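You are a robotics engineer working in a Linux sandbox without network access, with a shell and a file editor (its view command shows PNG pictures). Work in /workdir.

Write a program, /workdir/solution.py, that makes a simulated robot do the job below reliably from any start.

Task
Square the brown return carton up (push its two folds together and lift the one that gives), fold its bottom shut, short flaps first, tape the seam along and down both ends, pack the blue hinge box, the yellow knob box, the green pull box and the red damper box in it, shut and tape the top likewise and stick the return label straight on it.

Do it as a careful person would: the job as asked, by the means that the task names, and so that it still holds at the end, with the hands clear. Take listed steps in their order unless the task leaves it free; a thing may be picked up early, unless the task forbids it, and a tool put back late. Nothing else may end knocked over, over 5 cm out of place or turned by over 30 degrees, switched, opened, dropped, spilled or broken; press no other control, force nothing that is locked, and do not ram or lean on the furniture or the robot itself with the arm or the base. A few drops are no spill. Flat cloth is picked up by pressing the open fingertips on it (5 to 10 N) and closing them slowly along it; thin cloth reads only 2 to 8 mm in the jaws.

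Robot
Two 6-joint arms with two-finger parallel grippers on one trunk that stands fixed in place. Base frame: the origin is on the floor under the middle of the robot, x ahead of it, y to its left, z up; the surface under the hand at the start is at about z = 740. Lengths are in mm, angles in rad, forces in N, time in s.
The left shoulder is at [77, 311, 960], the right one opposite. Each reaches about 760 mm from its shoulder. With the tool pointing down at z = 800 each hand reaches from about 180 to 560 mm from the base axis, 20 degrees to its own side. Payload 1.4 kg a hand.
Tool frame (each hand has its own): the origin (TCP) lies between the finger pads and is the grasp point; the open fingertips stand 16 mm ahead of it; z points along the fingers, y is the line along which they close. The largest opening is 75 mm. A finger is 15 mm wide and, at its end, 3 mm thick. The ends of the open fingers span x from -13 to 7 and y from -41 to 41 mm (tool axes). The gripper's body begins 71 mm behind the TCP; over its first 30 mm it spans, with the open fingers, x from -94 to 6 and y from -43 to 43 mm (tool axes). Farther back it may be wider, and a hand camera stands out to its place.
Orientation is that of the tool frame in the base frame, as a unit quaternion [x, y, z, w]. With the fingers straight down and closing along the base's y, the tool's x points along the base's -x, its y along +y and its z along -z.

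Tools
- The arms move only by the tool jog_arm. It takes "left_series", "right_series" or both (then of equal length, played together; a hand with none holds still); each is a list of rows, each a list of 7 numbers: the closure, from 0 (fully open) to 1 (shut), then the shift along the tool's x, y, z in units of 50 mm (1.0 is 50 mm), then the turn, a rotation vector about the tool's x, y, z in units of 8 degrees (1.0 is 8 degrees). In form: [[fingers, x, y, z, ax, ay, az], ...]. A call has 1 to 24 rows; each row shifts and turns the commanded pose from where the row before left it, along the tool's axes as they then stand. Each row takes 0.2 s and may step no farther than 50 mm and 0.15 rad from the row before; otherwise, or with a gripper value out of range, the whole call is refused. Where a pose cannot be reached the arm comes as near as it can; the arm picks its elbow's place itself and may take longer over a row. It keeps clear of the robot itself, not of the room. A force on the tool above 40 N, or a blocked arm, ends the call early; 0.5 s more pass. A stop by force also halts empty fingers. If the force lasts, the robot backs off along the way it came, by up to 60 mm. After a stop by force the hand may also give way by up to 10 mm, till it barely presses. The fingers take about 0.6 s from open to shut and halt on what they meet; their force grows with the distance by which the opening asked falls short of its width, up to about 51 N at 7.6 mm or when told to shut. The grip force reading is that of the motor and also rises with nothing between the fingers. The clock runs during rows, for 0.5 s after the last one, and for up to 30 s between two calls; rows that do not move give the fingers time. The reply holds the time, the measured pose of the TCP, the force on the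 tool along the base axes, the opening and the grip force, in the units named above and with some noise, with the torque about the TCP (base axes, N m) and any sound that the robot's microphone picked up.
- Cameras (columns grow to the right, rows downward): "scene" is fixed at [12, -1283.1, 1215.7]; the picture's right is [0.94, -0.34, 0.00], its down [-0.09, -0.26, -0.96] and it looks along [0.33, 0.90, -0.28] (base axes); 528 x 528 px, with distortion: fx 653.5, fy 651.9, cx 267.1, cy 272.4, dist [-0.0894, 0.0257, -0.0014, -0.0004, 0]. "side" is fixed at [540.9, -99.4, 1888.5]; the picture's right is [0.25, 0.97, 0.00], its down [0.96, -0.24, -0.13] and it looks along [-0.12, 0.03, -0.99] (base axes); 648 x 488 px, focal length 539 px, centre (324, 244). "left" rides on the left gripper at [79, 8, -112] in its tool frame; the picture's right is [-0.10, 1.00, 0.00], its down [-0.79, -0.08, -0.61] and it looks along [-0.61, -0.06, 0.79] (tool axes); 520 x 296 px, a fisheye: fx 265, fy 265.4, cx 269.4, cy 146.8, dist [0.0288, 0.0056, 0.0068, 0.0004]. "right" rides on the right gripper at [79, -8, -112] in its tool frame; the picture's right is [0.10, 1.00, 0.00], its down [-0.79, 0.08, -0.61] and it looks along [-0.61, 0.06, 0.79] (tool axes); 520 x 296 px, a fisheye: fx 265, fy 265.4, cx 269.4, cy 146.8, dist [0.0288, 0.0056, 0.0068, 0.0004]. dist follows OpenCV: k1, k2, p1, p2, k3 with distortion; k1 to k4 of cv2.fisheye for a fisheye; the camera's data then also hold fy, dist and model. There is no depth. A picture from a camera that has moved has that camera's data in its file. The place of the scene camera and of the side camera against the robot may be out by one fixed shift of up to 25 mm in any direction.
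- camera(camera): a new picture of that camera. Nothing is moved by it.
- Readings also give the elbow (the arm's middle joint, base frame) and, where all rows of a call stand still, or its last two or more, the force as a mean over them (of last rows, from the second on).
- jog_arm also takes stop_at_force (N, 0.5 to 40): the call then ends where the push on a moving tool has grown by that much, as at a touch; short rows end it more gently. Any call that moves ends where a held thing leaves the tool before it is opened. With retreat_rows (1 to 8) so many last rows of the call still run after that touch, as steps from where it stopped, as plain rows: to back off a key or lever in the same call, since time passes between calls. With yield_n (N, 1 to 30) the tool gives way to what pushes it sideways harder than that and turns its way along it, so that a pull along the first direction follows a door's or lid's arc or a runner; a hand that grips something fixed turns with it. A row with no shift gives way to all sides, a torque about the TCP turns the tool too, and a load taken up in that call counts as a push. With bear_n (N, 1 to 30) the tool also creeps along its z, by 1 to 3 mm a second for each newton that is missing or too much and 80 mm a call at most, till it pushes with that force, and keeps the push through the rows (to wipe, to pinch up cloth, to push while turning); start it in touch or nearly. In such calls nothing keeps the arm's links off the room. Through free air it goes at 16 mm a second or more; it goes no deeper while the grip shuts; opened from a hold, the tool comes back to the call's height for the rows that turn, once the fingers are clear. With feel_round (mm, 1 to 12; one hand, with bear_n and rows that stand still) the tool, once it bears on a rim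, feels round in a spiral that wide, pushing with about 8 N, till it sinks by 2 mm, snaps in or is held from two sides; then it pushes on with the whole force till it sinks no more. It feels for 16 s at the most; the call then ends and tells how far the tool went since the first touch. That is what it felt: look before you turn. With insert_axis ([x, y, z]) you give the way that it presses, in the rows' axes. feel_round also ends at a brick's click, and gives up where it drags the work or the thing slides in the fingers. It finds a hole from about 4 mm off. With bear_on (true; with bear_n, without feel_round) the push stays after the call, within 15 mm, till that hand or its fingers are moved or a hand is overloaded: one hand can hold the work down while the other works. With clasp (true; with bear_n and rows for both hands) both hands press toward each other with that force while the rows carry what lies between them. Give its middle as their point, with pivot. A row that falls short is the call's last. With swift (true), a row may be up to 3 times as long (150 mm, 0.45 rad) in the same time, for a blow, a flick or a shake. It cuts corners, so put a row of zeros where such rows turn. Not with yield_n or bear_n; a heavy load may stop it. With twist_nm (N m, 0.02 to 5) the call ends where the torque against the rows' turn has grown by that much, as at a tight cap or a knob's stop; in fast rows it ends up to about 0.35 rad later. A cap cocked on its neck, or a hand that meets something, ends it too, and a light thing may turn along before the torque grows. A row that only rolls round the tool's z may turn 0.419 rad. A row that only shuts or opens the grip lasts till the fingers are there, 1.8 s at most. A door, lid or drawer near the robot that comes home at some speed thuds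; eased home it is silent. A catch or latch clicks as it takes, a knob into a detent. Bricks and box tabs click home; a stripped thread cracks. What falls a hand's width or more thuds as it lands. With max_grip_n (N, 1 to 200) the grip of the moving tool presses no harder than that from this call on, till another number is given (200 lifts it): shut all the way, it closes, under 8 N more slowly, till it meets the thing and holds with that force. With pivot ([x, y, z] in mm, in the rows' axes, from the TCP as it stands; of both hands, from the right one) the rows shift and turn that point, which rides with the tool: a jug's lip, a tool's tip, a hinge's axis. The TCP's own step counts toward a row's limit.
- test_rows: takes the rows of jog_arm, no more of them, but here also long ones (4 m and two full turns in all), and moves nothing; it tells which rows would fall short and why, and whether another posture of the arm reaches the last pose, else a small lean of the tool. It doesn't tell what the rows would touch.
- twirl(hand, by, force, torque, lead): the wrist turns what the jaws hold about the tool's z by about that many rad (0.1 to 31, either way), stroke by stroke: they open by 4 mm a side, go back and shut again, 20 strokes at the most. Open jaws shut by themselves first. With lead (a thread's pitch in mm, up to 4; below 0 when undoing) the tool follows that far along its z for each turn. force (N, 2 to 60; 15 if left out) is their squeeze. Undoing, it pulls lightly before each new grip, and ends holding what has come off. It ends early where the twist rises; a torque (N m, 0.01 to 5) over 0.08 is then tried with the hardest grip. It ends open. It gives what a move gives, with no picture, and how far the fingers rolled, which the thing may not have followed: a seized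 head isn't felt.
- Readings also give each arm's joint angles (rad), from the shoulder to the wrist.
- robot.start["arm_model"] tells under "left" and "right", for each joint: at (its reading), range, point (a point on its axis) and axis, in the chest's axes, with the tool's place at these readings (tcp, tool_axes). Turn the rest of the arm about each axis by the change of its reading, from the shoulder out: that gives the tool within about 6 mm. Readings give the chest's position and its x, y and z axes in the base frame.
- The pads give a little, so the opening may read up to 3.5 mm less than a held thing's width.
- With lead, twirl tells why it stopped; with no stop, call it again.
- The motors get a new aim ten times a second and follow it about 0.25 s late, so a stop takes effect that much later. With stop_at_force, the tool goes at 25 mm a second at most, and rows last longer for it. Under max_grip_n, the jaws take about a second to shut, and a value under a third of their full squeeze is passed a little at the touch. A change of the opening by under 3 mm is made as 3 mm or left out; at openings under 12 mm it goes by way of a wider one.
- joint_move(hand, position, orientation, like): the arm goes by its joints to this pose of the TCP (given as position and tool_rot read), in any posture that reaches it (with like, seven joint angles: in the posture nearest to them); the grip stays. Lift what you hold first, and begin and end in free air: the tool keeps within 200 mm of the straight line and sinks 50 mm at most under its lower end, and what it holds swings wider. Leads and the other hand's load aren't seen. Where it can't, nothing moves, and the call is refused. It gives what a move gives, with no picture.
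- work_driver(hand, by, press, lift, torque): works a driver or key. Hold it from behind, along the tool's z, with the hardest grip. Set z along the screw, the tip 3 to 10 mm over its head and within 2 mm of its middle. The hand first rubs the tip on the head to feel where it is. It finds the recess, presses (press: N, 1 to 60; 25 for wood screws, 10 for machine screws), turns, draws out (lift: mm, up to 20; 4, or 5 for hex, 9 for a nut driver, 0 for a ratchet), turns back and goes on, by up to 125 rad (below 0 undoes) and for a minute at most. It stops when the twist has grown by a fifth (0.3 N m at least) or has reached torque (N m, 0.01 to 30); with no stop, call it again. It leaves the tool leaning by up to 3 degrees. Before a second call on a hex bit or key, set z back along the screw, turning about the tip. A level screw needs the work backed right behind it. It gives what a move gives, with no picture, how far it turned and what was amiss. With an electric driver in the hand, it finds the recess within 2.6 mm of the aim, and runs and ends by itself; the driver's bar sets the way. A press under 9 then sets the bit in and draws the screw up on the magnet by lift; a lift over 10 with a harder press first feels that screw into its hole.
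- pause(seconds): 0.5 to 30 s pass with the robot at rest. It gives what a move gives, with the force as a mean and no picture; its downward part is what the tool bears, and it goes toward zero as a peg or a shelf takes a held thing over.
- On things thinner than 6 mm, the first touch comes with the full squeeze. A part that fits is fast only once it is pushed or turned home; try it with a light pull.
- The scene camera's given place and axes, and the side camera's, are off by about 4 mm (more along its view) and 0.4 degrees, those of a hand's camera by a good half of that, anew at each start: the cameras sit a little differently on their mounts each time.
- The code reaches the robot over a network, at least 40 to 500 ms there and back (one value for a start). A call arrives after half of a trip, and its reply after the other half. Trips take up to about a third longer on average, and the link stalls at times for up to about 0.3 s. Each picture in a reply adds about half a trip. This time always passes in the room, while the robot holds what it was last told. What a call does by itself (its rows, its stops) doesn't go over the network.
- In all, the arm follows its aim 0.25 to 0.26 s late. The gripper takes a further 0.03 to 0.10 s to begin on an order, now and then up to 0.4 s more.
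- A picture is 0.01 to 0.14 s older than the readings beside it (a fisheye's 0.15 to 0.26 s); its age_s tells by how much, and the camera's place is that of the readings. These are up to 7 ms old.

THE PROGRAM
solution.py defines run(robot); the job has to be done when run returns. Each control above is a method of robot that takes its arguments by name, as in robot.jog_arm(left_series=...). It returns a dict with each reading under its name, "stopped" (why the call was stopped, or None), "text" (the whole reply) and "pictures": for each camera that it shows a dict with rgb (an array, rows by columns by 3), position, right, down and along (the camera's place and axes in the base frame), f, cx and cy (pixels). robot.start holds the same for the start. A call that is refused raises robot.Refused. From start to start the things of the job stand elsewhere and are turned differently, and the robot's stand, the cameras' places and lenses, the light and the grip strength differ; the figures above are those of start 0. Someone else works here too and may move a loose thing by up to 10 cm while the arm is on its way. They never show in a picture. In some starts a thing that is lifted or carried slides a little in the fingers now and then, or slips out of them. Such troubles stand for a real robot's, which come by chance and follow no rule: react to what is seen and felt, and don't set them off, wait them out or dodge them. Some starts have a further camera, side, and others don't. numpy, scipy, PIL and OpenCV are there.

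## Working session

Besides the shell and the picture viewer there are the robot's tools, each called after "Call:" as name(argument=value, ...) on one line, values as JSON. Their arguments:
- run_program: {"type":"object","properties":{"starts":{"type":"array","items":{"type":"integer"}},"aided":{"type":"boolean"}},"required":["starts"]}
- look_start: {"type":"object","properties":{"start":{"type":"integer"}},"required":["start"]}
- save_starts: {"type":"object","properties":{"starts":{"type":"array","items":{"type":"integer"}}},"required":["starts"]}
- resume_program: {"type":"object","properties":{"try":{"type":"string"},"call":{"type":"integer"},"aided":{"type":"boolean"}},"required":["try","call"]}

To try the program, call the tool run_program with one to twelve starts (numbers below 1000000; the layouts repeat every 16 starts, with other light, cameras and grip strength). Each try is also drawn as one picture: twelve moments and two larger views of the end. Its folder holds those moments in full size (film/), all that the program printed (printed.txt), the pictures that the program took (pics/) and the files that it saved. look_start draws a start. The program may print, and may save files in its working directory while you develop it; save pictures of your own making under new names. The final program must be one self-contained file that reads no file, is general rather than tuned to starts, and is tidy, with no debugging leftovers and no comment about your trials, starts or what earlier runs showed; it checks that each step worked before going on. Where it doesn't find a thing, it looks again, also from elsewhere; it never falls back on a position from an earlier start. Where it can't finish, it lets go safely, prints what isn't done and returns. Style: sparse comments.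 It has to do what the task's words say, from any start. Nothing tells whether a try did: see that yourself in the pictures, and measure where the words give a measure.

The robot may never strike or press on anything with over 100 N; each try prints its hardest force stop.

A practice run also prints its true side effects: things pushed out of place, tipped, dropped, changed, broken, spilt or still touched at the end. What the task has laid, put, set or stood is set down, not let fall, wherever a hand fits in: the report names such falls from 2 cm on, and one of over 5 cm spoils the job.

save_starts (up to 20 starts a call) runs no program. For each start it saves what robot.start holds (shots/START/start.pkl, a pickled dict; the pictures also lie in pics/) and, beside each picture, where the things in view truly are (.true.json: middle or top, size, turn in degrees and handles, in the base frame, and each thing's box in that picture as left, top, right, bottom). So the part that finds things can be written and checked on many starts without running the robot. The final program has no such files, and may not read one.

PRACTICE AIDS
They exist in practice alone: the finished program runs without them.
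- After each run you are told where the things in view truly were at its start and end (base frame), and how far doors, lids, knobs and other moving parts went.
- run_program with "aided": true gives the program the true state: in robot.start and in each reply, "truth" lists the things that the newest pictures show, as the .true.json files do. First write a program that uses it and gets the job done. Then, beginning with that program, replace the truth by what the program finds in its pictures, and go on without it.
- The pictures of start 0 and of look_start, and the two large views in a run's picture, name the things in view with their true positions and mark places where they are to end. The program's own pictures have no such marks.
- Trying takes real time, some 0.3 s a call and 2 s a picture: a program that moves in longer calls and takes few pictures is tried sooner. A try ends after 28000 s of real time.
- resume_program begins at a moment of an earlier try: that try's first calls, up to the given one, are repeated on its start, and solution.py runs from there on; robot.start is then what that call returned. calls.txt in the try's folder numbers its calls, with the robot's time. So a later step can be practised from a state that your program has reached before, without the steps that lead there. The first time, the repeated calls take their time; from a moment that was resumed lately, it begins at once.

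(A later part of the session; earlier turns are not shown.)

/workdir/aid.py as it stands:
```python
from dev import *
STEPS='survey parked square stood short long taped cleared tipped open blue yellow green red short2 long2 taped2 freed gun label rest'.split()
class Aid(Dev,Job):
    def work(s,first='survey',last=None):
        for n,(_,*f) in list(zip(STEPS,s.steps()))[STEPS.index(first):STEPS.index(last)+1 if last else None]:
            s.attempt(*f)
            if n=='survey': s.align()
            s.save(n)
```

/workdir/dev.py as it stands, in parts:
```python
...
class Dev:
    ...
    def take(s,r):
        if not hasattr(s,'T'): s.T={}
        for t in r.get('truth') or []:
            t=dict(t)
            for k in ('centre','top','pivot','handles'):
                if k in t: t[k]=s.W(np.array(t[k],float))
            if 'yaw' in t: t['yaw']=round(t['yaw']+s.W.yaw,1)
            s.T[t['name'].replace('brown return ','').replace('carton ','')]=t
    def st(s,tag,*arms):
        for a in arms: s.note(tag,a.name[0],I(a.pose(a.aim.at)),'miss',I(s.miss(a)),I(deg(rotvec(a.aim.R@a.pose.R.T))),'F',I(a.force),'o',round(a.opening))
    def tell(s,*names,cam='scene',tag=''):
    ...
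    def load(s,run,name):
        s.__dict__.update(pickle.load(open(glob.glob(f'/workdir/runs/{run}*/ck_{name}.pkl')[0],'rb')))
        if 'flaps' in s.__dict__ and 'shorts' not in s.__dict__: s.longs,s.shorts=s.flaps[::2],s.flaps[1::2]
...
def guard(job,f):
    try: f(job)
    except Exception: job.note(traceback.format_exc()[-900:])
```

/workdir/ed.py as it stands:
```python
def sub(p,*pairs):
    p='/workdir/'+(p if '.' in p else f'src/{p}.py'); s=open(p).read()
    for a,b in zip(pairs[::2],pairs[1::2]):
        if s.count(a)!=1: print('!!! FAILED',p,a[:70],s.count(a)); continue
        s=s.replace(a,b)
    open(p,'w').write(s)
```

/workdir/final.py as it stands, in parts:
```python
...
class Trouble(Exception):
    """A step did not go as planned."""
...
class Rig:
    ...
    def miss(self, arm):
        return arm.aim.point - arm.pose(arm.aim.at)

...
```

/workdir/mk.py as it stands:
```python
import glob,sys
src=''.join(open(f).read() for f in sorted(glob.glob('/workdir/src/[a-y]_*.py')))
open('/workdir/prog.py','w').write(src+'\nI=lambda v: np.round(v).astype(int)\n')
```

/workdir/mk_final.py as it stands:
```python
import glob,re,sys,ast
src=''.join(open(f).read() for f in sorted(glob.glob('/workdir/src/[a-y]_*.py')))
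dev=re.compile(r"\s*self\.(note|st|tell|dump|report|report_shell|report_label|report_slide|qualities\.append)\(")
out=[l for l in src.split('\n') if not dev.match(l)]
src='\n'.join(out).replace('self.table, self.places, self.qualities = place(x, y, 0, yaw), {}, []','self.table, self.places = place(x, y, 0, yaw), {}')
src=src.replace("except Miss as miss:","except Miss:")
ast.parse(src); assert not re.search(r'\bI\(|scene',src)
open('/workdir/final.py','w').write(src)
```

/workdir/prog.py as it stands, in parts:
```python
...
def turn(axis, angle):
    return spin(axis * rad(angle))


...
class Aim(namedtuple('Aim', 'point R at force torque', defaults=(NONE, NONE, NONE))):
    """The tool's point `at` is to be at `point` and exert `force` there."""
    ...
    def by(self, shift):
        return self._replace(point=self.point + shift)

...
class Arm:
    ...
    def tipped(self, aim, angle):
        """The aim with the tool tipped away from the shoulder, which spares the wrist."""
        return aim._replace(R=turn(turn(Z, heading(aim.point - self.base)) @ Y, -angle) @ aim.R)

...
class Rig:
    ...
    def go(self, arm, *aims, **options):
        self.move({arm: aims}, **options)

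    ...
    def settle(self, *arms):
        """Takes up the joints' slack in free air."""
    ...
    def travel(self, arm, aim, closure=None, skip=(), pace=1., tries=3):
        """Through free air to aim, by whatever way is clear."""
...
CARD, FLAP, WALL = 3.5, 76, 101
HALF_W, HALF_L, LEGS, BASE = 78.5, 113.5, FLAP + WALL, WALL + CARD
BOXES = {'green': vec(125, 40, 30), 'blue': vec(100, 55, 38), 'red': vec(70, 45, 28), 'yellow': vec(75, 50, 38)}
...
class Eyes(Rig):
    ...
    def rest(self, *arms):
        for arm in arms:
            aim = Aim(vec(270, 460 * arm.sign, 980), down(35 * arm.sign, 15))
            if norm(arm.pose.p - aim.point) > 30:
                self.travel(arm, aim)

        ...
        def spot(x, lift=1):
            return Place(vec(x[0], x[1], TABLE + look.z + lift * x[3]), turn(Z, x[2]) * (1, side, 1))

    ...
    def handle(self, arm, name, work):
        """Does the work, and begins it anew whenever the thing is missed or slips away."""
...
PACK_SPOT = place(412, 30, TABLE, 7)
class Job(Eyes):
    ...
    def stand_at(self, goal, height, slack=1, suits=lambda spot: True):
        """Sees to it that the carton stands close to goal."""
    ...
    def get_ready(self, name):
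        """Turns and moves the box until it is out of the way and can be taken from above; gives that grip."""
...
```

Call:
resume_program(try="118_start85", call=720, aided=true)

```text
start 85: the program ran to its end; ended at 1436 s after 159 calls; force stops 0; side effects: none; picture: runs/119_start85/film.png
truly, at the start (base frame, mm): brown return carton middle [468.0, 136.0, 742.0], turned -88.0 degrees; blue hinge box middle [472.0, 442.0, 759.0], turned 97.0 degrees; brown return carton inside top [423.0, 134.0, 818.0], turned -88.0 degrees; yellow knob box middle [338.0, 335.0, 759.0], turned 26.0 degrees; green pull box middle [653.0, 244.0, 755.0], turned 67.0 degrees; red damper box middle [328.0, 497.0, 754.0], turned -33.0 degrees; return label middle [412.0, -404.0, 815.0], turned -74.0 degrees; brown return carton back bottom flap middle [384.0, -17.0, 751.0], turned to 0.0 degrees (shut 90.0, open 0.0); brown return carton right bottom flap middle [389.0, -52.0, 744.0], turned to -0.0 degrees (shut 90.0, open 0.0); brown return carton front bottom flap middle [379.0, 133.0, 742.0], turned to 0.0 degrees (shut 90.0, open 0.0); brown return carton back wall middle [473.0, -14.0, 751.0], turned to 178.0 degrees (shut 90.0, open 0.0); brown return carton left bottom flap middle [382.0, 168.0, 748.0], turned to 0.0 degrees (shut 90.0, open 0.0); brown return carton right wall middle [474.0, -49.0, 744.0], turned to 2.0 degrees (shut 90.0, open 0.0); brown return carton left wall middle [467.0, 171.0, 748.0], turned to 2.0 degrees (shut 90.0, open 0.0); brown return carton back top flap middle [562.0, -11.0, 751.0], turned to 0.0 degrees (shut 90.0, open 0.0); red tape gun middle [519.0, -200.0, 769.0], turned 5.0 degrees
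truly, at the end (base frame, mm): brown return carton middle [485.0, 38.0, 792.0], turned -83.0 degrees; blue hinge box middle [441.0, 48.0, 765.0], turned -84.0 degrees; brown return carton inside top [409.0, 29.0, 748.0], turned -83.0 degrees; yellow knob box middle [452.0, 49.0, 803.0], turned -83.0 degrees; green pull box middle [378.0, -6.0, 762.0], turned 96.0 degrees; red damper box middle [377.0, 42.0, 789.0], turned -83.0 degrees; return label middle [412.0, -404.0, 815.0], turned -74.0 degrees; brown return carton right top flap middle [422.0, -80.0, 877.0], turned to -1.4 degrees (shut 90.0, open 0.0); brown return carton right wall middle [422.0, -79.0, 792.0], turned to 91.7 degrees (shut 90.0, open 0.0); brown return carton back top flap middle [332.0, 25.0, 881.0], turned to -0.1 degrees (shut 90.0, open 0.0); brown return carton front top flap middle [486.0, 38.0, 881.0], turned to -1.0 degrees (shut 90.0, open 0.0); brown return carton back wall middle [332.0, 25.0, 792.0], turned to 88.3 degrees (shut 90.0, open 0.0); brown return carton back bottom flap middle [370.0, 29.0, 742.0], turned to 90.3 degrees (shut 90.0, open 0.0); red tape gun middle [298.0, -266.0, 769.0], turned -80.0 degrees; brown return carton front bottom flap middle [447.0, 34.0, 742.0], turned to 90.3 degrees (shut 90.0, open 0.0); brown return carton left top flap middle [395.0, 144.0, 877.0], turned to -1.5 degrees (shut 90.0, open 0.0)
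truly, parts that move: brown return carton back bottom flap turns from 90 (shut) to 0 (open) degrees: 0 at the start, -10.6 to 90.5 on the way, 90.3 at the end; brown return carton right bottom flap turns from 90 (shut) to 0 (open) degrees: -0 at the start, -0 to 154 on the way, 90 at the end; brown return carton front bottom flap turns from 90 (shut) to 0 (open) degrees: 0 at the start, -1 to 90.5 on the way, 90.3 at the end; brown return carton back wall turns from 90 (shut) to 0 (open) degrees: 178 at the start, 45 to 178 on the way, 88.3 at the end; brown return carton left bottom flap turns from 90 (shut) to 0 (open) degrees: 0 at the start, 0 to 154.4 on the way, 90 at the end; brown return carton right wall turns from 90 (shut) to 0 (open) degrees: 2 at the start, 2 to 135 on the way, 91.7 at the end; brown return carton left wall turns from 90 (shut) to 0 (open) degrees: 2 at the start, 2 to 135 on the way, 91.7 at the end; brown return carton back top flap turns from 90 (shut) to 0 (open) degrees: 0 at the start, -0.1 to 3.6 on the way, -0.1 at the end
```

```bash
cd /workdir; cp final_114.py solution.py; grep -h " slide \|MISS\|TROUBLE\|AGAIN\|Error\| off \|found [gr][a-z]* \[\| in l\| | [gr]" runs/119*/log.txt | sed 's/  */ /g; s/\[ /[/g; s/carton \[.*| \([gr][a-z]* [a-z]* box\)/\1/' | cut -c1-150
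```

```text
[720 1202s] off [13.6 -11.1 -3.9]
[733 1220s] found green [562 264 66] err [2 0 0] q71
[744 1238s] slide green [-45 -2 -2 -1] true [-47 -1 0] q54
[751 1247s] in l [391 30 773] miss [4 1 -10] [-1 0 -1] F [-1 0 0] o 39
[752 1247s] green pull box [393 -17 771] 93.7 7
[756 1252s] green pull box [392 -15 762] 92.7 3
[776 1282s] off [12.4 -10.4 -4.3]
[805 1328s] off [1.4 0.6 -0.4]
[818 1349s] found red [335 496 146] err [1 -1 -1] q70
[821 1354s] MISS the red has moved
[835 1373s] found red [412 497 149] err [0 -2 -1] q72
[847 1392s] slide red [0 -5 4 0] true [1 -2 -2] q88
[854 1401s] in l [382 39 795] miss [0 0 -3] [0 0 0] F [0 0 2] o 44
[855 1401s] red damper box [381 40 792] -83.3 6
[859 1406s] red damper box [380 41 789] -83.3 3
```

```bash
cd /workdir; python3 - <<'E'
from ed import sub
sub('g_eyes','return x[0] if quality > .55 else 0','return x[0] if quality > .35 else 0')
E
python3 mk.py
cat > solution.py <<'E'
import sys; sys.path.insert(0,'/workdir')
from aid import *
class T(Aid):
    def take_box(s,name,box,aim,closure):
        d=s.cheat[name][0] if s.cheat[name] else 0
        held=super().take_box(name,box,aim.by(box.R@X*d),closure); s.cheat[name]=s.cheat[name][1:]
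        return held._replace(p=held(d,0,0))
def main(b): b.load('118_start85','yellow'); b.cheat={'green':[48,-52,24],'red':[-24,22]}; b.take(b.robot.start); b.work('green','red')
def run(robot): guard(T(robot),main)
E
```

```text
(no output)
```

Call:
resume_program(try="118_start85", call=720, aided=true)

```text
start 85: the program ran to its end; ended at 1662 s after 304 calls; force stops 0; side effects: none; picture: runs/120_start85/film.png
truly, at the start (base frame, mm): brown return carton middle [468.0, 136.0, 742.0], turned -88.0 degrees; blue hinge box middle [472.0, 442.0, 759.0], turned 97.0 degrees; brown return carton inside top [423.0, 134.0, 818.0], turned -88.0 degrees; yellow knob box middle [338.0, 335.0, 759.0], turned 26.0 degrees; green pull box middle [653.0, 244.0, 755.0], turned 67.0 degrees; red damper box middle [328.0, 497.0, 754.0], turned -33.0 degrees; return label middle [412.0, -404.0, 815.0], turned -74.0 degrees; brown return carton back bottom flap middle [384.0, -17.0, 751.0], turned to 0.0 degrees (shut 90.0, open 0.0); brown return carton right bottom flap middle [389.0, -52.0, 744.0], turned to -0.0 degrees (shut 90.0, open 0.0); brown return carton front bottom flap middle [379.0, 133.0, 742.0], turned to 0.0 degrees (shut 90.0, open 0.0); brown return carton back wall middle [473.0, -14.0, 751.0], turned to 178.0 degrees (shut 90.0, open 0.0); brown return carton left bottom flap middle [382.0, 168.0, 748.0], turned to 0.0 degrees (shut 90.0, open 0.0); brown return carton right wall middle [474.0, -49.0, 744.0], turned to 2.0 degrees (shut 90.0, open 0.0); brown return carton left wall middle [467.0, 171.0, 748.0], turned to 2.0 degrees (shut 90.0, open 0.0); brown return carton back top flap middle [562.0, -11.0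, 751.0], turned to 0.0 degrees (shut 90.0, open 0.0); red tape gun middle [519.0, -200.0, 769.0], turned 5.0 degrees
truly, at the end (base frame, mm): brown return carton middle [488.0, 37.0, 792.0], turned -85.0 degrees; blue hinge box middle [444.0, 49.0, 765.0], turned -85.0 degrees; brown return carton inside top [411.0, 30.0, 748.0], turned -85.0 degrees; yellow knob box middle [454.0, 50.0, 803.0], turned -87.0 degrees; green pull box middle [375.0, 41.0, 762.0], turned 96.0 degrees; red damper box middle [381.0, 43.0, 791.0], turned 95.0 degrees; return label middle [412.0, -404.0, 815.0], turned -74.0 degrees; brown return carton right top flap middle [421.0, -80.0, 877.0], turned to -1.5 degrees (shut 90.0, open 0.0); brown return carton back top flap middle [334.0, 28.0, 881.0], turned to -0.2 degrees (shut 90.0, open 0.0); brown return carton right wall middle [421.0, -79.0, 792.0], turned to 91.7 degrees (shut 90.0, open 0.0); brown return carton front top flap middle [488.0, 37.0, 881.0], turned to -1.0 degrees (shut 90.0, open 0.0); brown return carton back wall middle [334.0, 28.0, 792.0], turned to 88.3 degrees (shut 90.0, open 0.0); red tape gun middle [298.0, -266.0, 769.0], turned -80.0 degrees; brown return carton right bottom flap middle [419.0, -41.0, 746.0], turned to 90.0 degrees (shut 90.0, open 0.0); brown return carton left top flap middle [401.0, 145.0, 877.0], turned to -1.2 degrees (shut 90.0, open 0.0); brown return carton back bottom flap middle [372.0, 32.0, 742.0], turned to 90.3 degrees (shut 90.0, open 0.0)
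truly, parts that move: brown return carton back bottom flap turns from 90 (shut) to 0 (open) degrees: 0 at the start, 0 to 90.3 on the way, 90.3 at the end; brown return carton right bottom flap turns from 90 (shut) to 0 (open) degrees: -0 at the start, -0 to 90.9 on the way, 90 at the end; brown return carton front bottom flap turns from 90 (shut) to 0 (open) degrees: 0 at the start, 0 to 90.3 on the way, 90.3 at the end; brown return carton back wall turns from 90 (shut) to 0 (open) degrees: 178 at the start, 88.3 to 178 on the way, 88.3 at the end; brown return carton left bottom flap turns from 90 (shut) to 0 (open) degrees: 0 at the start, 0 to 90 on the way, 90 at the end; brown return carton right wall turns from 90 (shut) to 0 (open) degrees: 2 at the start, 2 to 91.7 on the way, 91.7 at the end; brown return carton left wall turns from 90 (shut) to 0 (open) degrees: 2 at the start, 2 to 91.7 on the way, 91.7 at the end; brown return carton back top flap turns from 90 (shut) to 0 (open) degrees: 0 at the start, -0.2 to 1.1 on the way, -0.2 at the end
```

```bash
cd /workdir; cp final_114.py solution.py; grep -h " slide \|MISS\|TROUBLE\|AGAIN\|Error\| off \|found [gr][a-z]* \[\| in l\| | [gr]" runs/120*/log.txt | sed 's/  */ /g; s/\[ /[/g; s/carton \[.*| \([gr][a-z]* [a-z]* box\)/\1/' | cut -c1-150
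```

```text
[720 1202s] off [13.6 -11.1 -3.9]
[733 1220s] found green [563 264 66] err [2 0 0] q71
[743 1236s] MISS stopped in row 4 (left hand): the held thing left the tool; the commanded pose is now the measured one
[758 1253s] found green [577 283 70] err [2 -1 0] q70
[783 1293s] found green [410 301 0] err [1 1 0] q78
[786 1298s] MISS the green has moved
[800 1315s] found green [356 244 2] err [2 -1 1] q78
[813 1336s] slide green [-23 -2 0 -1] true [-24 -1 0] q66
[817 1346s] MISS the green box has slid in the fingers
[831 1363s] found green [355 249 -9] err [0 0 0] q75
[843 1382s] slide green [2 -2 -1 1] true [1 1 -1] q67
[850 1391s] in l [392 32 775] miss [3 -1 -12] [0 0 0] F [0 0 2] o 39
[851 1391s] green pull box [391 30 775] 92.7 6
[855 1396s] green pull box [388 30 762] 92.7 0
[876 1426s] off [10.5 -10.8 -5.1]
[905 1472s] off [5. 1. -1.8]
[918 1494s] found red [335 497 146] err [1 0 0] q81
[930 1519s] slide red [23 -2 -1 1] true [23 1 1] q78
[935 1531s] MISS the red box has slid in the fingers
[949 1549s] found red [337 496 34] err [2 1 0] q76
[960 1568s] slide red [-22 -2 -3 1] true [-23 2 0] q87
[965 1579s] MISS the red box has slid in the fingers
[979 1595s] found red [339 497 36] err [1 1 0] q76
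[992 1617s] slide red [-1 -1 -2 0] true [-2 0 1] q84
[999 1626s] in l [386 40 796] miss [-1 1 -4] [0 0 0] F [-1 0 0] o 44
[1000 1626s] red damper box [385 42 796] 94.7 5
[1004 1631s] red damper box [384 42 791] 94.7 0
```

```bash
cd /workdir; for d in runs/118_*; do grep -h " in l" $d/log.txt | sed 's/.*miss//; s/  */ /g; s/\[ /[/g; s/\] \[.*//' | tr '\n' ' '; grep -c "leant" $d/log.txt; done; grep -h "leant" runs/120*/log.txt runs/118*/log.txt | sed 's/  */ /g' | cut -c1-110 | head -12; python3 mk_final.py; diff final_114.py final.py; python3 -m pyflakes final.py 2>/dev/null | head
```

```text
 [2 -1 -2  [0 0 -4  [1 -1 -11  [-1 2 -4 0
 [0 1 -6  [-2 0 -5  [1 0 -8  [1 0 -4 0
 [-2 1 -2  [-1 0 -1  [0 1 -12  [2 0 -5 0
 [1 0 -3  [0 -1 -1  [2 0 -14  [0 -1 -2 0
 [0 -1 -6  [1 0 -5  [3 -1 -16  [0 1 -5 0
 [2 -2 -3  [1 -1 0  [2 -1 -10  [0 1 -3 0
1210a1211,1218
>     def box_slide(self, name, held, view):
>         """How far the box has slid lengthwise from held, its place in the hand, as its white face shows."""
>         size, hand, view.free = BOXES[name], view.arm.pose, np.ones_like(view.free)
>         face = plate(size * (-.44, -.44, .5), .88 * size * X, .88 * size * Y)[None]
>         x, quality = fit([view], lambda x: hand(held(Place(vec(x[0], x[3], x[1]), turn(Y, x[2]))(face))),
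>                          [(x, 0, 0, 0) for x in np.linspace(-.5, .5, 7) * size[0]], (12, 8, 12, 2), -LOOKS[name].contrast / 2)
>         return x[0] if quality > .35 else 0
> 
1815a1824,1827
>     def gun_is_back(self):
>         gun, home = self.find('gun', self.right), self.gun_home
>         return norm(gun.p - home.p) < 22 and np.diag(home.R.T @ gun.R).min() > cos(15)
> 
1849,1850c1861
<         balls = [(*held(x, 0, 0), size[1] / 2) for x in np.linspace(-1, 1, 4) * (size[0] - size[1] + 10) / 2]
<         left.hold(1.2, held.p, balls)
---
>         self.carry_box(size, held)
1855a1867,1870
>     def carry_box(self, size, held):
>         balls = [(*held(x, 0, 0), size[1] / 2) for x in np.linspace(-1, 1, 4) * (size[0] - size[1] + 10) / 2]
>         self.left.hold(1.2, held.p, balls)
> 
1868,1869c1883,1884
<     def bring_near(self, name, box, aim, closure):
<         """Moves the box to where the hand can take it from straight above."""
---
>     def handy_spot(self, name, box, aim, closure):
>         """A free place where the hand can take the box from straight above, and the aim that lays it there."""
1885,1886c1900
<         self.take_box(name, box, aim, closure)
<         self.lay_box(name, spot, grip_at(spot))
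---
>         return spot, grip_at(spot)
1929,1931c1943,1946
<     def put_in(self, name, held, slot):
<         left, size = self.left, BOXES[name]
<         spot = self.carton
---
>     def put_in(self, name):
>         left, size, slot, spot = self.left, BOXES[name], SLOTS[name], self.carton
>         box, grip, closure = self.get_ready(name)
>         held = self.take_box(name, box, grip, closure)
1935c1950
<             return left.tipped(Aim(spot(*slot[:2], z + size[2] / 2), R, held.p), np.interp(z, (120, 200), (0, 10)))
---
>             return left.tipped(Aim(spot(*slot[:2], z + size[2] / 2), R, held.p), np.interp(z, (100, 215), (0, 15 - slot[3] / 2)))
1937a1953,1957
>         slide = self.box_slide(name, held, self.look(left))
>         if abs(slide) > 15:
>             self.carry_box(size, held._replace(p=held(slide, 0, 0)))
>             self.lay_box(name, *self.handy_spot(name, box, grip.by(-slide * box.R @ X), closure))
>             raise Miss(f'the {name} box has slid in the fingers')
1974c1994,1996
<                 self.bring_near(name, box, *grip[:2])
---
>                 handy = self.handy_spot(name, box, *grip[:2])
>                 self.take_box(name, box, *grip[:2])
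>                 self.lay_box(name, *handy)
1994c2016
<         self.stand_at(PACK_SPOT, BASE, 2.5)
---
>         self.stand_at(PACK_SPOT, BASE, 1.6)
1997c2019
<             self.handle(self.left, name, lambda: self.put_in(name, self.take_box(name, *self.get_ready(name)), SLOTS[name]))
---
>             self.handle(self.left, name, lambda: self.put_in(name))
2132c2154
<                 ('put the tape gun back', self.return_gun),
---
>                 ('put the tape gun back', self.return_gun, self.gun_is_back),
```

```bash
cd /workdir; cat > solution.py <<'E'
import sys; sys.path.insert(0,'/workdir')
from aid import *
def main(b):
    b.load('118_start85','yellow'); b.take(b.robot.start); name='green'; left=b.left; size=BOXES[name]
    b.stand_at(PACK_SPOT,BASE,.8); b.rest(b.right); spot=b.carton
    H=[]
    b.handle(left,name,lambda: H.append(b.take_box(name,*b.get_ready(name)))); held=H[-1]
    first=True
    for slot in ((-31,12,7,-6),(-31,18,7,-6),(-31,24,7,-6),(-31,6,7,-6),(-35,12,7,-6),(-35,18,7,-6),(-35,18,7,-3),(-31,18,7,-2),(-31,12,7,-6)):
        R = spot.R @ turn(Y, -slot[3]) @ turn(X, 1) @ turn(Z, -90 if held.R[0, 0] < 0 else 90) @ held.R.T
        over=lambda z: left.tipped(Aim(spot(*slot[:2], z + size[2] / 2), R, held.p), np.interp(z, (100, 215), (0, 15 - slot[3] / 2)))
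        if first: b.travel(left, over(BASE + FLAP + 35), pace=.7); first=False
        b.go(left, over(BASE + FLAP - 20), step=15); b.settle(left)
        b.go(left, over(120), over(slot[2] + 25), step=14); b.settle(left); b.st(f'VAR {slot} mid',left)
        b.go(left, over(slot[2] + 1), step=6); b.st(f'VAR {slot}',left); b.tell('green','yellow')
        b.go(left, over(120), step=20)
def run(robot): guard(Aid(robot),main)
E
```

```text
(no output)
```

Call:
resume_program(try="118_start85", call=720, aided=true)

```text
start 85: the program ran to its end; ended at 1383 s after 126 calls; force stops 0; side effects: rc pulls is still touched; picture: runs/121_start85/film.png
truly, at the start (base frame, mm): brown return carton middle [468.0, 136.0, 742.0], turned -88.0 degrees; blue hinge box middle [472.0, 442.0, 759.0], turned 97.0 degrees; brown return carton inside top [423.0, 134.0, 818.0], turned -88.0 degrees; yellow knob box middle [338.0, 335.0, 759.0], turned 26.0 degrees; green pull box middle [653.0, 244.0, 755.0], turned 67.0 degrees; red damper box middle [328.0, 497.0, 754.0], turned -33.0 degrees; return label middle [412.0, -404.0, 815.0], turned -74.0 degrees; brown return carton back bottom flap middle [384.0, -17.0, 751.0], turned to 0.0 degrees (shut 90.0, open 0.0); brown return carton right bottom flap middle [389.0, -52.0, 744.0], turned to -0.0 degrees (shut 90.0, open 0.0); brown return carton front bottom flap middle [379.0, 133.0, 742.0], turned to 0.0 degrees (shut 90.0, open 0.0); brown return carton back wall middle [473.0, -14.0, 751.0], turned to 178.0 degrees (shut 90.0, open 0.0); brown return carton left bottom flap middle [382.0, 168.0, 748.0], turned to 0.0 degrees (shut 90.0, open 0.0); brown return carton right wall middle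 [474.0, -49.0, 744.0], turned to 2.0 degrees (shut 90.0, open 0.0); brown return carton left wall middle [467.0, 171.0, 748.0], turned to 2.0 degrees (shut 90.0, open 0.0); brown return carton back top flap middle [562.0, -11.0, 751.0], turned to 0.0 degrees (shut 90.0, open 0.0); red tape gun middle [519.0, -200.0, 769.0], turned 5.0 degrees
truly, at the end (base frame, mm): brown return carton middle [482.0, 49.0, 792.0], turned -86.0 degrees; blue hinge box middle [438.0, 60.0, 765.0], turned -86.0 degrees; brown return carton inside top [405.0, 43.0, 748.0], turned -86.0 degrees; yellow knob box middle [444.0, 60.0, 803.0], turned -86.0 degrees; green pull box middle [378.0, 37.0, 870.0], turned 97.0 degrees; red damper box middle [328.0, 497.0, 754.0], turned -33.0 degrees; return label middle [412.0, -404.0, 815.0], turned -74.0 degrees; brown return carton back top flap middle [328.0, 42.0, 881.0], turned to -0.7 degrees (shut 90.0, open 0.0); brown return carton back wall middle [328.0, 42.0, 792.0], turned to 88.3 degrees (shut 90.0, open 0.0); brown return carton front top flap middle [482.0, 49.0, 881.0], turned to -1.0 degrees (shut 90.0, open 0.0); brown return carton right top flap middle [414.0, -67.0, 877.0], turned to -1.4 degrees (shut 90.0, open 0.0); brown return carton left top flap middle [396.0, 157.0, 877.0], turned to -1.2 degrees (shut 90.0, open 0.0); brown return carton back bottom flap middle [366.0, 44.0, 742.0], turned to 90.2 degrees (shut 90.0, open 0.0); brown return carton right wall middle [413.0, -66.0, 792.0], turned to 91.7 degrees (shut 90.0, open 0.0); brown return carton left wall middle [396.0, 157.0, 792.0], turned to 91.7 degrees (shut 90.0, open 0.0); brown return carton front bottom flap middle [444.0, 46.0, 742.0], turned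 to 90.2 degrees (shut 90.0, open 0.0)
truly, parts that move: brown return carton back bottom flap turns from 90 (shut) to 0 (open) degrees: 0 at the start, 0 to 90.3 on the way, 90.2 at the end; brown return carton right bottom flap turns from 90 (shut) to 0 (open) degrees: -0 at the start, -0 to 90.9 on the way, 90.2 at the end; brown return carton front bottom flap turns from 90 (shut) to 0 (open) degrees: 0 at the start, 0 to 90.3 on the way, 90.2 at the end; brown return carton back wall turns from 90 (shut) to 0 (open) degrees: 178 at the start, 88.3 to 178 on the way, 88.3 at the end; brown return carton left bottom flap turns from 90 (shut) to 0 (open) degrees: 0 at the start, 0 to 90 on the way, 89.9 at the end; brown return carton right wall turns from 90 (shut) to 0 (open) degrees: 2 at the start, 2 to 91.7 on the way, 91.7 at the end; brown return carton left wall turns from 90 (shut) to 0 (open) degrees: 2 at the start, 2 to 91.7 on the way, 91.7 at the end; brown return carton back top flap turns from 90 (shut) to 0 (open) degrees: 0 at the start, -0.7 to 1.1 on the way, -0.7 at the end
```

```bash
cd /workdir; cp final_114.py solution.py; grep -h "VAR.*) l\|MISS\|TROUBLE\|Error\| off \| | [gr]\|leant" runs/121*/log.txt | sed 's/  */ /g; s/\[ /[/g; s/tilt 90.*| green pull box/g/; s/yellow knob box/y/; s/^\[[0-9 s]*\]//' | cut -c1-120
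```

```text
 off [13.6 -11.1 -3.9]
 off [2.7 0.1 -0.6]
 VAR (-31, 12, 7, -6) l [380 38 773] miss [3 1 -10] [0 0 0] F [-1 0 1] o 39
 carton [490 38 792] yaw -83 g [378 38 773] 96.7 6 | y [448 49 803] -83.3 3
 VAR (-31, 18, 7, -6) l [379 44 772] miss [3 1 -9] [0 0 0] F [-3 0 2] o 39
 carton [490 38 792] yaw -83 g [377 44 773] 95.7 6 | y [449 49 803] -83.3 3
 VAR (-31, 24, 7, -6) l [379 55 767] miss [2 -4 -4] [-1 0 0] F [0 -1 2] o 39
 carton [492 45 792] yaw -84 g [377 55 767] 96.7 6 | y [452 56 803] -84.3 3
 VAR (-31, 6, 7, -6) l [384 32 774] miss [-1 1 -11] [0 0 0] F [-1 0 0] o 39
 carton [489 48 792] yaw -85 g [382 31 774] 96.7 6 | y [450 59 803] -85.3 3
 VAR (-35, 12, 7, -6) l [382 35 772] miss [-4 4 -9] [1 1 0] F [-1 1 -1] o 39
 carton [489 48 792] yaw -85 g [381 34 771] 96.7 5 | y [450 59 803] -85.3 3
 VAR (-35, 18, 7, -6) l [381 42 772] miss [-3 3 -9] [1 1 0] F [1 -1 0] o 39
 carton [488 48 792] yaw -85 g [379 41 771] 96.7 5 | y [449 59 803] -86.3 3
 VAR (-35, 18, 7, -3) l [381 42 769] miss [-3 3 -6] [0 1 0] F [2 -1 -2] o 39
 carton [487 48 792] yaw -85 g [380 41 768] 96.7 2 | y [448 59 803] -86.3 3
 VAR (-31, 18, 7, -2) l [382 44 769] miss [0 0 -6] [0 0 0] F [0 -1 0] o 39
 carton [485 48 792] yaw -86 g [380 44 769] 96.7 2 | y [447 59 803] -86.3 3
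 VAR (-31, 12, 7, -6) l [381 37 775] miss [1 2 -12] [0 0 0] F [-1 1 1] o 39
 carton [485 48 792] yaw -86 g [380 38 776] 96.7 6 | y [447 59 803] -86.3 3
```

```bash
cd /workdir; python3 - <<'E'
from ed import sub
sub('j_pack','''            self.go(left, over(slot[2] + 1), step=6)
''','''            self.go(left, over(slot[2] + 1), step=6)
            if self.miss(left)[2] < -36:
                self.go(left, over(120), over(BASE + FLAP + 35), step=20)
                raise Trouble(f'the {name} box does not go down')
''')
E
python3 mk.py && ./mm parked rest 2 7 | cut -c1-200; python3 mk_final.py && cp final.py solution.py && cp final.py final_122.py && cp -r src src_122; sed -n '/def put_in/,/def box_grip(/p' solution.py; python3 -c "import solution"
```

```text
layout 2
layout 7
    def put_in(self, name):
        left, size, slot, spot = self.left, BOXES[name], SLOTS[name], self.carton
        box, grip, closure = self.get_ready(name)
        held = self.take_box(name, box, grip, closure)
        R = spot.R @ turn(Y, -slot[3]) @ turn(X, 1) @ turn(Z, -90 if held.R[0, 0] < 0 else 90) @ held.R.T

        def over(z):
            return left.tipped(Aim(spot(*slot[:2], z + size[2] / 2), R, held.p), np.interp(z, (100, 215), (0, 15 - slot[3] / 2)))

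        self.travel(left, over(BASE + FLAP + 35), pace=.7)
        slide = self.box_slide(name, held, self.look(left))
        if abs(slide) > 15:
            self.carry_box(size, held._replace(p=held(slide, 0, 0)))
            self.lay_box(name, *self.handy_spot(name, box, grip.by(-slide * box.R @ X), closure))
            raise Miss(f'the {name} box has slid in the fingers')
        try:
            self.go(left, over(BASE + FLAP - 20), step=15)
            self.settle(left)
            self.go(left, over(120), over(slot[2] + 25), step=14)
            self.settle(left)
            self.go(left, over(slot[2] + 1), step=6)
            if self.miss(left)[2] < -36:
                self.go(left, over(120), over(BASE + FLAP + 35), step=20)
                raise Trouble(f'the {name} box does not go down')
        except Miss:
            self.resync(left)
        set_down = abs(left.opening - size[1]) < 12
        self.release_box(size)
        self.packed |= {name}
        self.go(left, over(120), step=20)
        inside = set_down or self.box_inside(name, self.look(left))
        self.go(left, over(BASE + FLAP + 35), step=20)
        if not inside:
            self.packed -= {name}
            raise Miss(f'the {name} box is not in the carton')

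    def box_grip(self, name, box):
```

Call:
run_program(starts=[89,90,91,92,93,94,95,96,97,98,99,100])

```text
start 89: the program ran to its end; ended at 2260 s after 1348 calls; force stops 0; side effects: none; picture: runs/122_start89/film.png
truly, at the start (base frame, mm): brown return carton middle [465.0, 133.0, 742.0], turned -2.0 degrees; blue hinge box middle [600.0, 519.0, 759.0], turned -106.0 degrees; brown return carton inside top [464.0, 88.0, 818.0], turned -2.0 degrees; yellow knob box middle [451.0, 505.0, 759.0], turned 176.0 degrees; green pull box middle [532.0, 364.0, 755.0], turned -153.0 degrees; red damper box middle [316.0, 469.0, 754.0], turned -67.0 degrees; return label middle [445.0, -322.0, 815.0], turned -108.0 degrees; label feeder middle [470.0, -330.0, 777.0], turned -108.0 degrees; brown return carton left top flap middle [433.0, 219.0, 748.0], turned to 0.0 degrees (shut 90.0, open 0.0); brown return carton front top flap middle [468.0, 222.0, 742.0], turned to 0.0 degrees (shut 90.0, open 0.0); brown return carton left wall middle [430.0, 134.0, 748.0], turned to 2.0 degrees (shut 90.0, open 0.0); red tape gun middle [539.0, -117.0, 769.0], turned 12.0 degrees; brown return carton left bottom flap middle [428.0, 49.0, 748.0], turned to 0.0 degrees (shut 90.0, open 0.0); brown return carton front bottom flap middle [463.0, 44.0, 742.0], turned to 0.0 degrees (shut 90.0, open 0.0)
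truly, at the end (base frame, mm): brown return carton middle [511.0, 83.0, 792.0], turned -100.0 degrees; blue hinge box middle [471.0, 102.0, 766.0], turned 79.0 degrees; brown return carton inside top [436.0, 97.0, 748.0], turned -100.0 degrees; yellow knob box middle [486.0, 102.0, 804.0], turned 79.0 degrees; green pull box middle [407.0, 112.0, 762.0], turned 80.0 degrees; red damper box middle [407.0, 117.0, 791.0], turned 80.0 degrees; return label middle [401.0, 104.0, 845.0], turned -11.0 degrees; label feeder middle [470.0, -330.0, 777.0], turned -108.0 degrees; brown return carton left wall middle [455.0, 207.0, 792.0], turned to 89.9 degrees (shut 90.0, open 0.0); brown return carton left top flap middle [449.0, 170.0, 839.0], turned to 89.9 degrees (shut 90.0, open 0.0); brown return carton back top flap middle [398.0, 104.0, 843.0], turned to 90.2 degrees (shut 90.0, open 0.0); brown return carton back wall middle [360.0, 111.0, 792.0], turned to 90.1 degrees (shut 90.0, open 0.0); brown return carton left bottom flap middle [449.0, 170.0, 745.0], turned to 89.7 degrees (shut 90.0, open 0.0); brown return carton front top flap middle [474.0, 90.0, 843.0], turned to 90.2 degrees (shut 90.0, open 0.0); brown return carton back bottom flap middle [398.0, 104.0, 742.0], turned to 90.0 degrees (shut 90.0, open 0.0)
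truly, parts that move: brown return carton left top flap turns from 90 (shut) to 0 (open) degrees: 0 at the start, -2 to 101 on the way, 89.9 at the end; brown return carton front top flap turns from 90 (shut) to 0 (open) degrees: 0 at the start, -8.7 to 90.4 on the way, 90.2 at the end; brown return carton left wall turns from 90 (shut) to 0 (open) degrees: 2 at the start, 2 to 135 on the way, 89.9 at the end; brown return carton left bottom flap turns from 90 (shut) to 0 (open) degrees: 0 at the start, 0 to 154.7 on the way, 89.7 at the end; brown return carton front bottom flap turns from 90 (shut) to 0 (open) degrees: 0 at the start, -1 to 90.9 on the way, 90 at the end; brown return carton back top flap turns from 90 (shut) to 0 (open) degrees: 0 at the start, -1.5 to 90.4 on the way, 90.2 at the end; brown return carton right top flap turns from 90 (shut) to 0 (open) degrees: -0 at the start, -1.4 to 155 on the way, 94.2 at the end; brown return carton back wall turns from 90 (shut) to 0 (open) degrees: 178 at the start, 45 to 178 on the way, 90.1 at the end
The carton is packed, taped and labelled.

start 90: the program ran to its end; ended at 2538 s after 1344 calls; force stops 0; side effects: none; picture: runs/122_start90/film.png
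truly, at the start (base frame, mm): brown return carton middle [416.0, 11.0, 742.0], turned -95.0 degrees; blue hinge box middle [383.0, 306.0, 759.0], turned 113.0 degrees; brown return carton inside top [371.0, 15.0, 818.0], turned -95.0 degrees; yellow knob box middle [424.0, 434.0, 759.0], turned 30.0 degrees; green pull box middle [517.0, 305.0, 755.0], turned 124.0 degrees; red damper box middle [265.0, 289.0, 754.0], turned 118.0 degrees; return label middle [461.0, -487.0, 815.0], turned -78.0 degrees; brown return carton back bottom flap middle [314.0, -130.0, 751.0], turned to 0.0 degrees (shut 90.0, open 0.0); brown return carton right bottom flap middle [314.0, -165.0, 744.0], turned to -0.0 degrees (shut 90.0, open 0.0); brown return carton back wall middle [402.0, -138.0, 751.0], turned to 178.0 degrees (shut 90.0, open 0.0); brown return carton front bottom flap middle [327.0, 19.0, 742.0], turned to 0.0 degrees (shut 90.0, open 0.0); brown return carton left bottom flap middle [334.0, 54.0, 748.0], turned to 0.0 degrees (shut 90.0, open 0.0); brown return carton left wall middle [419.0, 46.0, 748.0], turned to 2.0 degrees (shut 90.0, open 0.0); brown return carton back top flap middle [491.0, -146.0, 751.0], turned to 0.0 degrees (shut 90.0, open 0.0); brown return carton front top flap middle [504.0, 3.0, 742.0], turned to 0.0 degrees (shut 90.0, open 0.0); brown return carton left top flap middle [504.0, 39.0, 748.0], turned to 0.0 degrees (shut 90.0, open 0.0)
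truly, at the end (base frame, mm): brown return carton middle [515.0, -14.0, 792.0], turned -91.0 degrees; blue hinge box middle [478.0, -2.0, 766.0], turned -91.0 degrees; brown return carton inside top [438.0, -12.0, 748.0], turned -91.0 degrees; yellow knob box middle [484.0, -1.0, 804.0], turned -91.0 degrees; green pull box middle [404.0, -1.0, 762.0], turned 89.0 degrees; red damper box middle [406.0, -1.0, 791.0], turned 90.0 degrees; return label middle [403.0, -11.0, 845.0], turned -2.0 degrees; label feeder middle [486.0, -481.0, 777.0], turned -77.0 degrees; red tape gun middle [473.0, -323.0, 769.0], turned 0.0 degrees; brown return carton right wall middle [436.0, -124.0, 792.0], turned to 89.8 degrees (shut 90.0, open 0.0); brown return carton right top flap middle [437.0, -86.0, 836.0], turned to 94.0 degrees (shut 90.0, open 0.0); brown return carton left wall middle [440.0, 99.0, 792.0], turned to 89.8 degrees (shut 90.0, open 0.0)
truly, parts that move: brown return carton back bottom flap turns from 90 (shut) to 0 (open) degrees: 0 at the start, -11.6 to 90.6 on the way, 90 at the end; brown return carton right bottom flap turns from 90 (shut) to 0 (open) degrees: -0 at the start, -0 to 154.2 on the way, 89.7 at the end; brown return carton back wall turns from 90 (shut) to 0 (open) degrees: 178 at the start, 45 to 178 on the way, 90.2 at the end; brown return carton front bottom flap turns from 90 (shut) to 0 (open) degrees: 0 at the start, -1.1 to 90.7 on the way, 90 at the end; brown return carton left bottom flap turns from 90 (shut) to 0 (open) degrees: 0 at the start, 0 to 154.4 on the way, 89.7 at the end; brown return carton left wall turns from 90 (shut) to 0 (open) degrees: 2 at the start, 2 to 135 on the way, 89.8 at the end; brown return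 carton back top flap turns from 90 (shut) to 0 (open) degrees: 0 at the start, -1.5 to 90.3 on the way, 90.2 at the end; brown return carton front top flap turns from 90 (shut) to 0 (open) degrees: 0 at the start, -11.1 to 90.4 on the way, 90.2 at the end
The carton is packed, taped and labelled.

start 91: the program ran to its end; ended at 2084 s after 1265 calls; force stops 0; side effects: none; picture: runs/122_start91/film.png
truly, at the start (base frame, mm): brown return carton middle [375.0, 206.0, 742.0], turned -87.0 degrees; blue hinge box middle [298.0, 419.0, 759.0], turned 133.0 degrees; brown return carton inside top [331.0, 203.0, 818.0], turned -87.0 degrees; yellow knob box middle [240.0, 539.0, 759.0], turned -160.0 degrees; green pull box middle [542.0, 427.0, 755.0], turned 2.0 degrees; red damper box middle [452.0, 587.0, 754.0], turned 148.0 degrees; return label middle [508.0, -347.0, 815.0], turned -61.0 degrees; brown return carton back bottom flap middle [295.0, 51.0, 751.0], turned to 0.0 degrees (shut 90.0, open 0.0); brown return carton back wall middle [384.0, 56.0, 751.0], turned to 178.0 degrees (shut 90.0, open 0.0); brown return carton left bottom flap middle [289.0, 236.0, 748.0], turned to 0.0 degrees (shut 90.0, open 0.0); brown return carton left wall middle [373.0, 241.0, 748.0], turned to 2.0 degrees (shut 90.0, open 0.0); brown return carton front bottom flap middle [287.0, 200.0, 742.0], turned to 0.0 degrees (shut 90.0, open 0.0); brown return carton back top flap middle [473.0, 61.0, 751.0], turned to 0.0 degrees (shut 90.0, open 0.0); brown return carton left top flap middle [458.0, 246.0, 748.0], turned to 0.0 degrees (shut 90.0, open 0.0); red tape gun middle [405.0, -160.0, 769.0], turned 7.0 degrees; brown return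 carton front top flap middle [464.0, 211.0, 742.0], turned to 0.0 degrees (shut 90.0, open 0.0)
truly, at the end (base frame, mm): brown return carton middle [520.0, 81.0, 792.0], turned -90.0 degrees; blue hinge box middle [479.0, 94.0, 766.0], turned -91.0 degrees; brown return carton inside top [443.0, 81.0, 748.0], turned -90.0 degrees; yellow knob box middle [488.0, 95.0, 804.0], turned 87.0 degrees; green pull box middle [409.0, 98.0, 762.0], turned -90.0 degrees; red damper box middle [412.0, 95.0, 791.0], turned -91.0 degrees; return label middle [411.0, 82.0, 845.0], turned -1.0 degrees; label feeder middle [530.0, -335.0, 777.0], turned -61.0 degrees; brown return carton left wall middle [443.0, 193.0, 792.0], turned to 90.1 degrees (shut 90.0, open 0.0); brown return carton left top flap middle [443.0, 155.0, 839.0], turned to 89.9 degrees (shut 90.0, open 0.0); red tape gun middle [404.0, -157.0, 769.0], turned 8.0 degrees; brown return carton left bottom flap middle [443.0, 155.0, 745.0], turned to 89.7 degrees (shut 90.0, open 0.0); brown return carton back top flap middle [405.0, 82.0, 843.0], turned to 90.2 degrees (shut 90.0, open 0.0); brown return carton back wall middle [366.0, 82.0, 792.0], turned to 89.9 degrees (shut 90.0, open 0.0); brown return carton front top flap middle [482.0, 81.0, 843.0], turned to 90.2 degrees (shut 90.0, open 0.0)
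truly, parts that move: brown return carton back bottom flap turns from 90 (shut) to 0 (open) degrees: 0 at the start, -9.7 to 90.6 on the way, 90 at the end; brown return carton back wall turns from 90 (shut) to 0 (open) degrees: 178 at the start, 45 to 178 on the way, 89.9 at the end; brown return carton left bottom flap turns from 90 (shut) to 0 (open) degrees: 0 at the start, 0 to 154.4 on the way, 89.7 at the end; brown return carton left wall turns from 90 (shut) to 0 (open) degrees: 2 at the start, 2 to 135 on the way, 90.1 at the end; brown return carton front bottom flap turns from 90 (shut) to 0 (open) degrees: 0 at the start, -1.1 to 90.7 on the way, 90 at the end; brown return carton back top flap turns from 90 (shut) to 0 (open) degrees: 0 at the start, -2 to 90.3 on the way, 90.2 at the end; brown return carton left top flap turns from 90 (shut) to 0 (open) degrees: 0 at the start, -3.3 to 101 on the way, 89.9 at the end; brown return carton front top flap turns from 90 (shut) to 0 (open) degrees: 0 at the start, -7.4 to 90.4 on the way, 90.2 at the end
The carton is packed, taped and labelled.

start 92: the program ran to its end; ended at 2309 s after 1365 calls; force stops 0; side effects: none; picture: runs/122_start92/film.png
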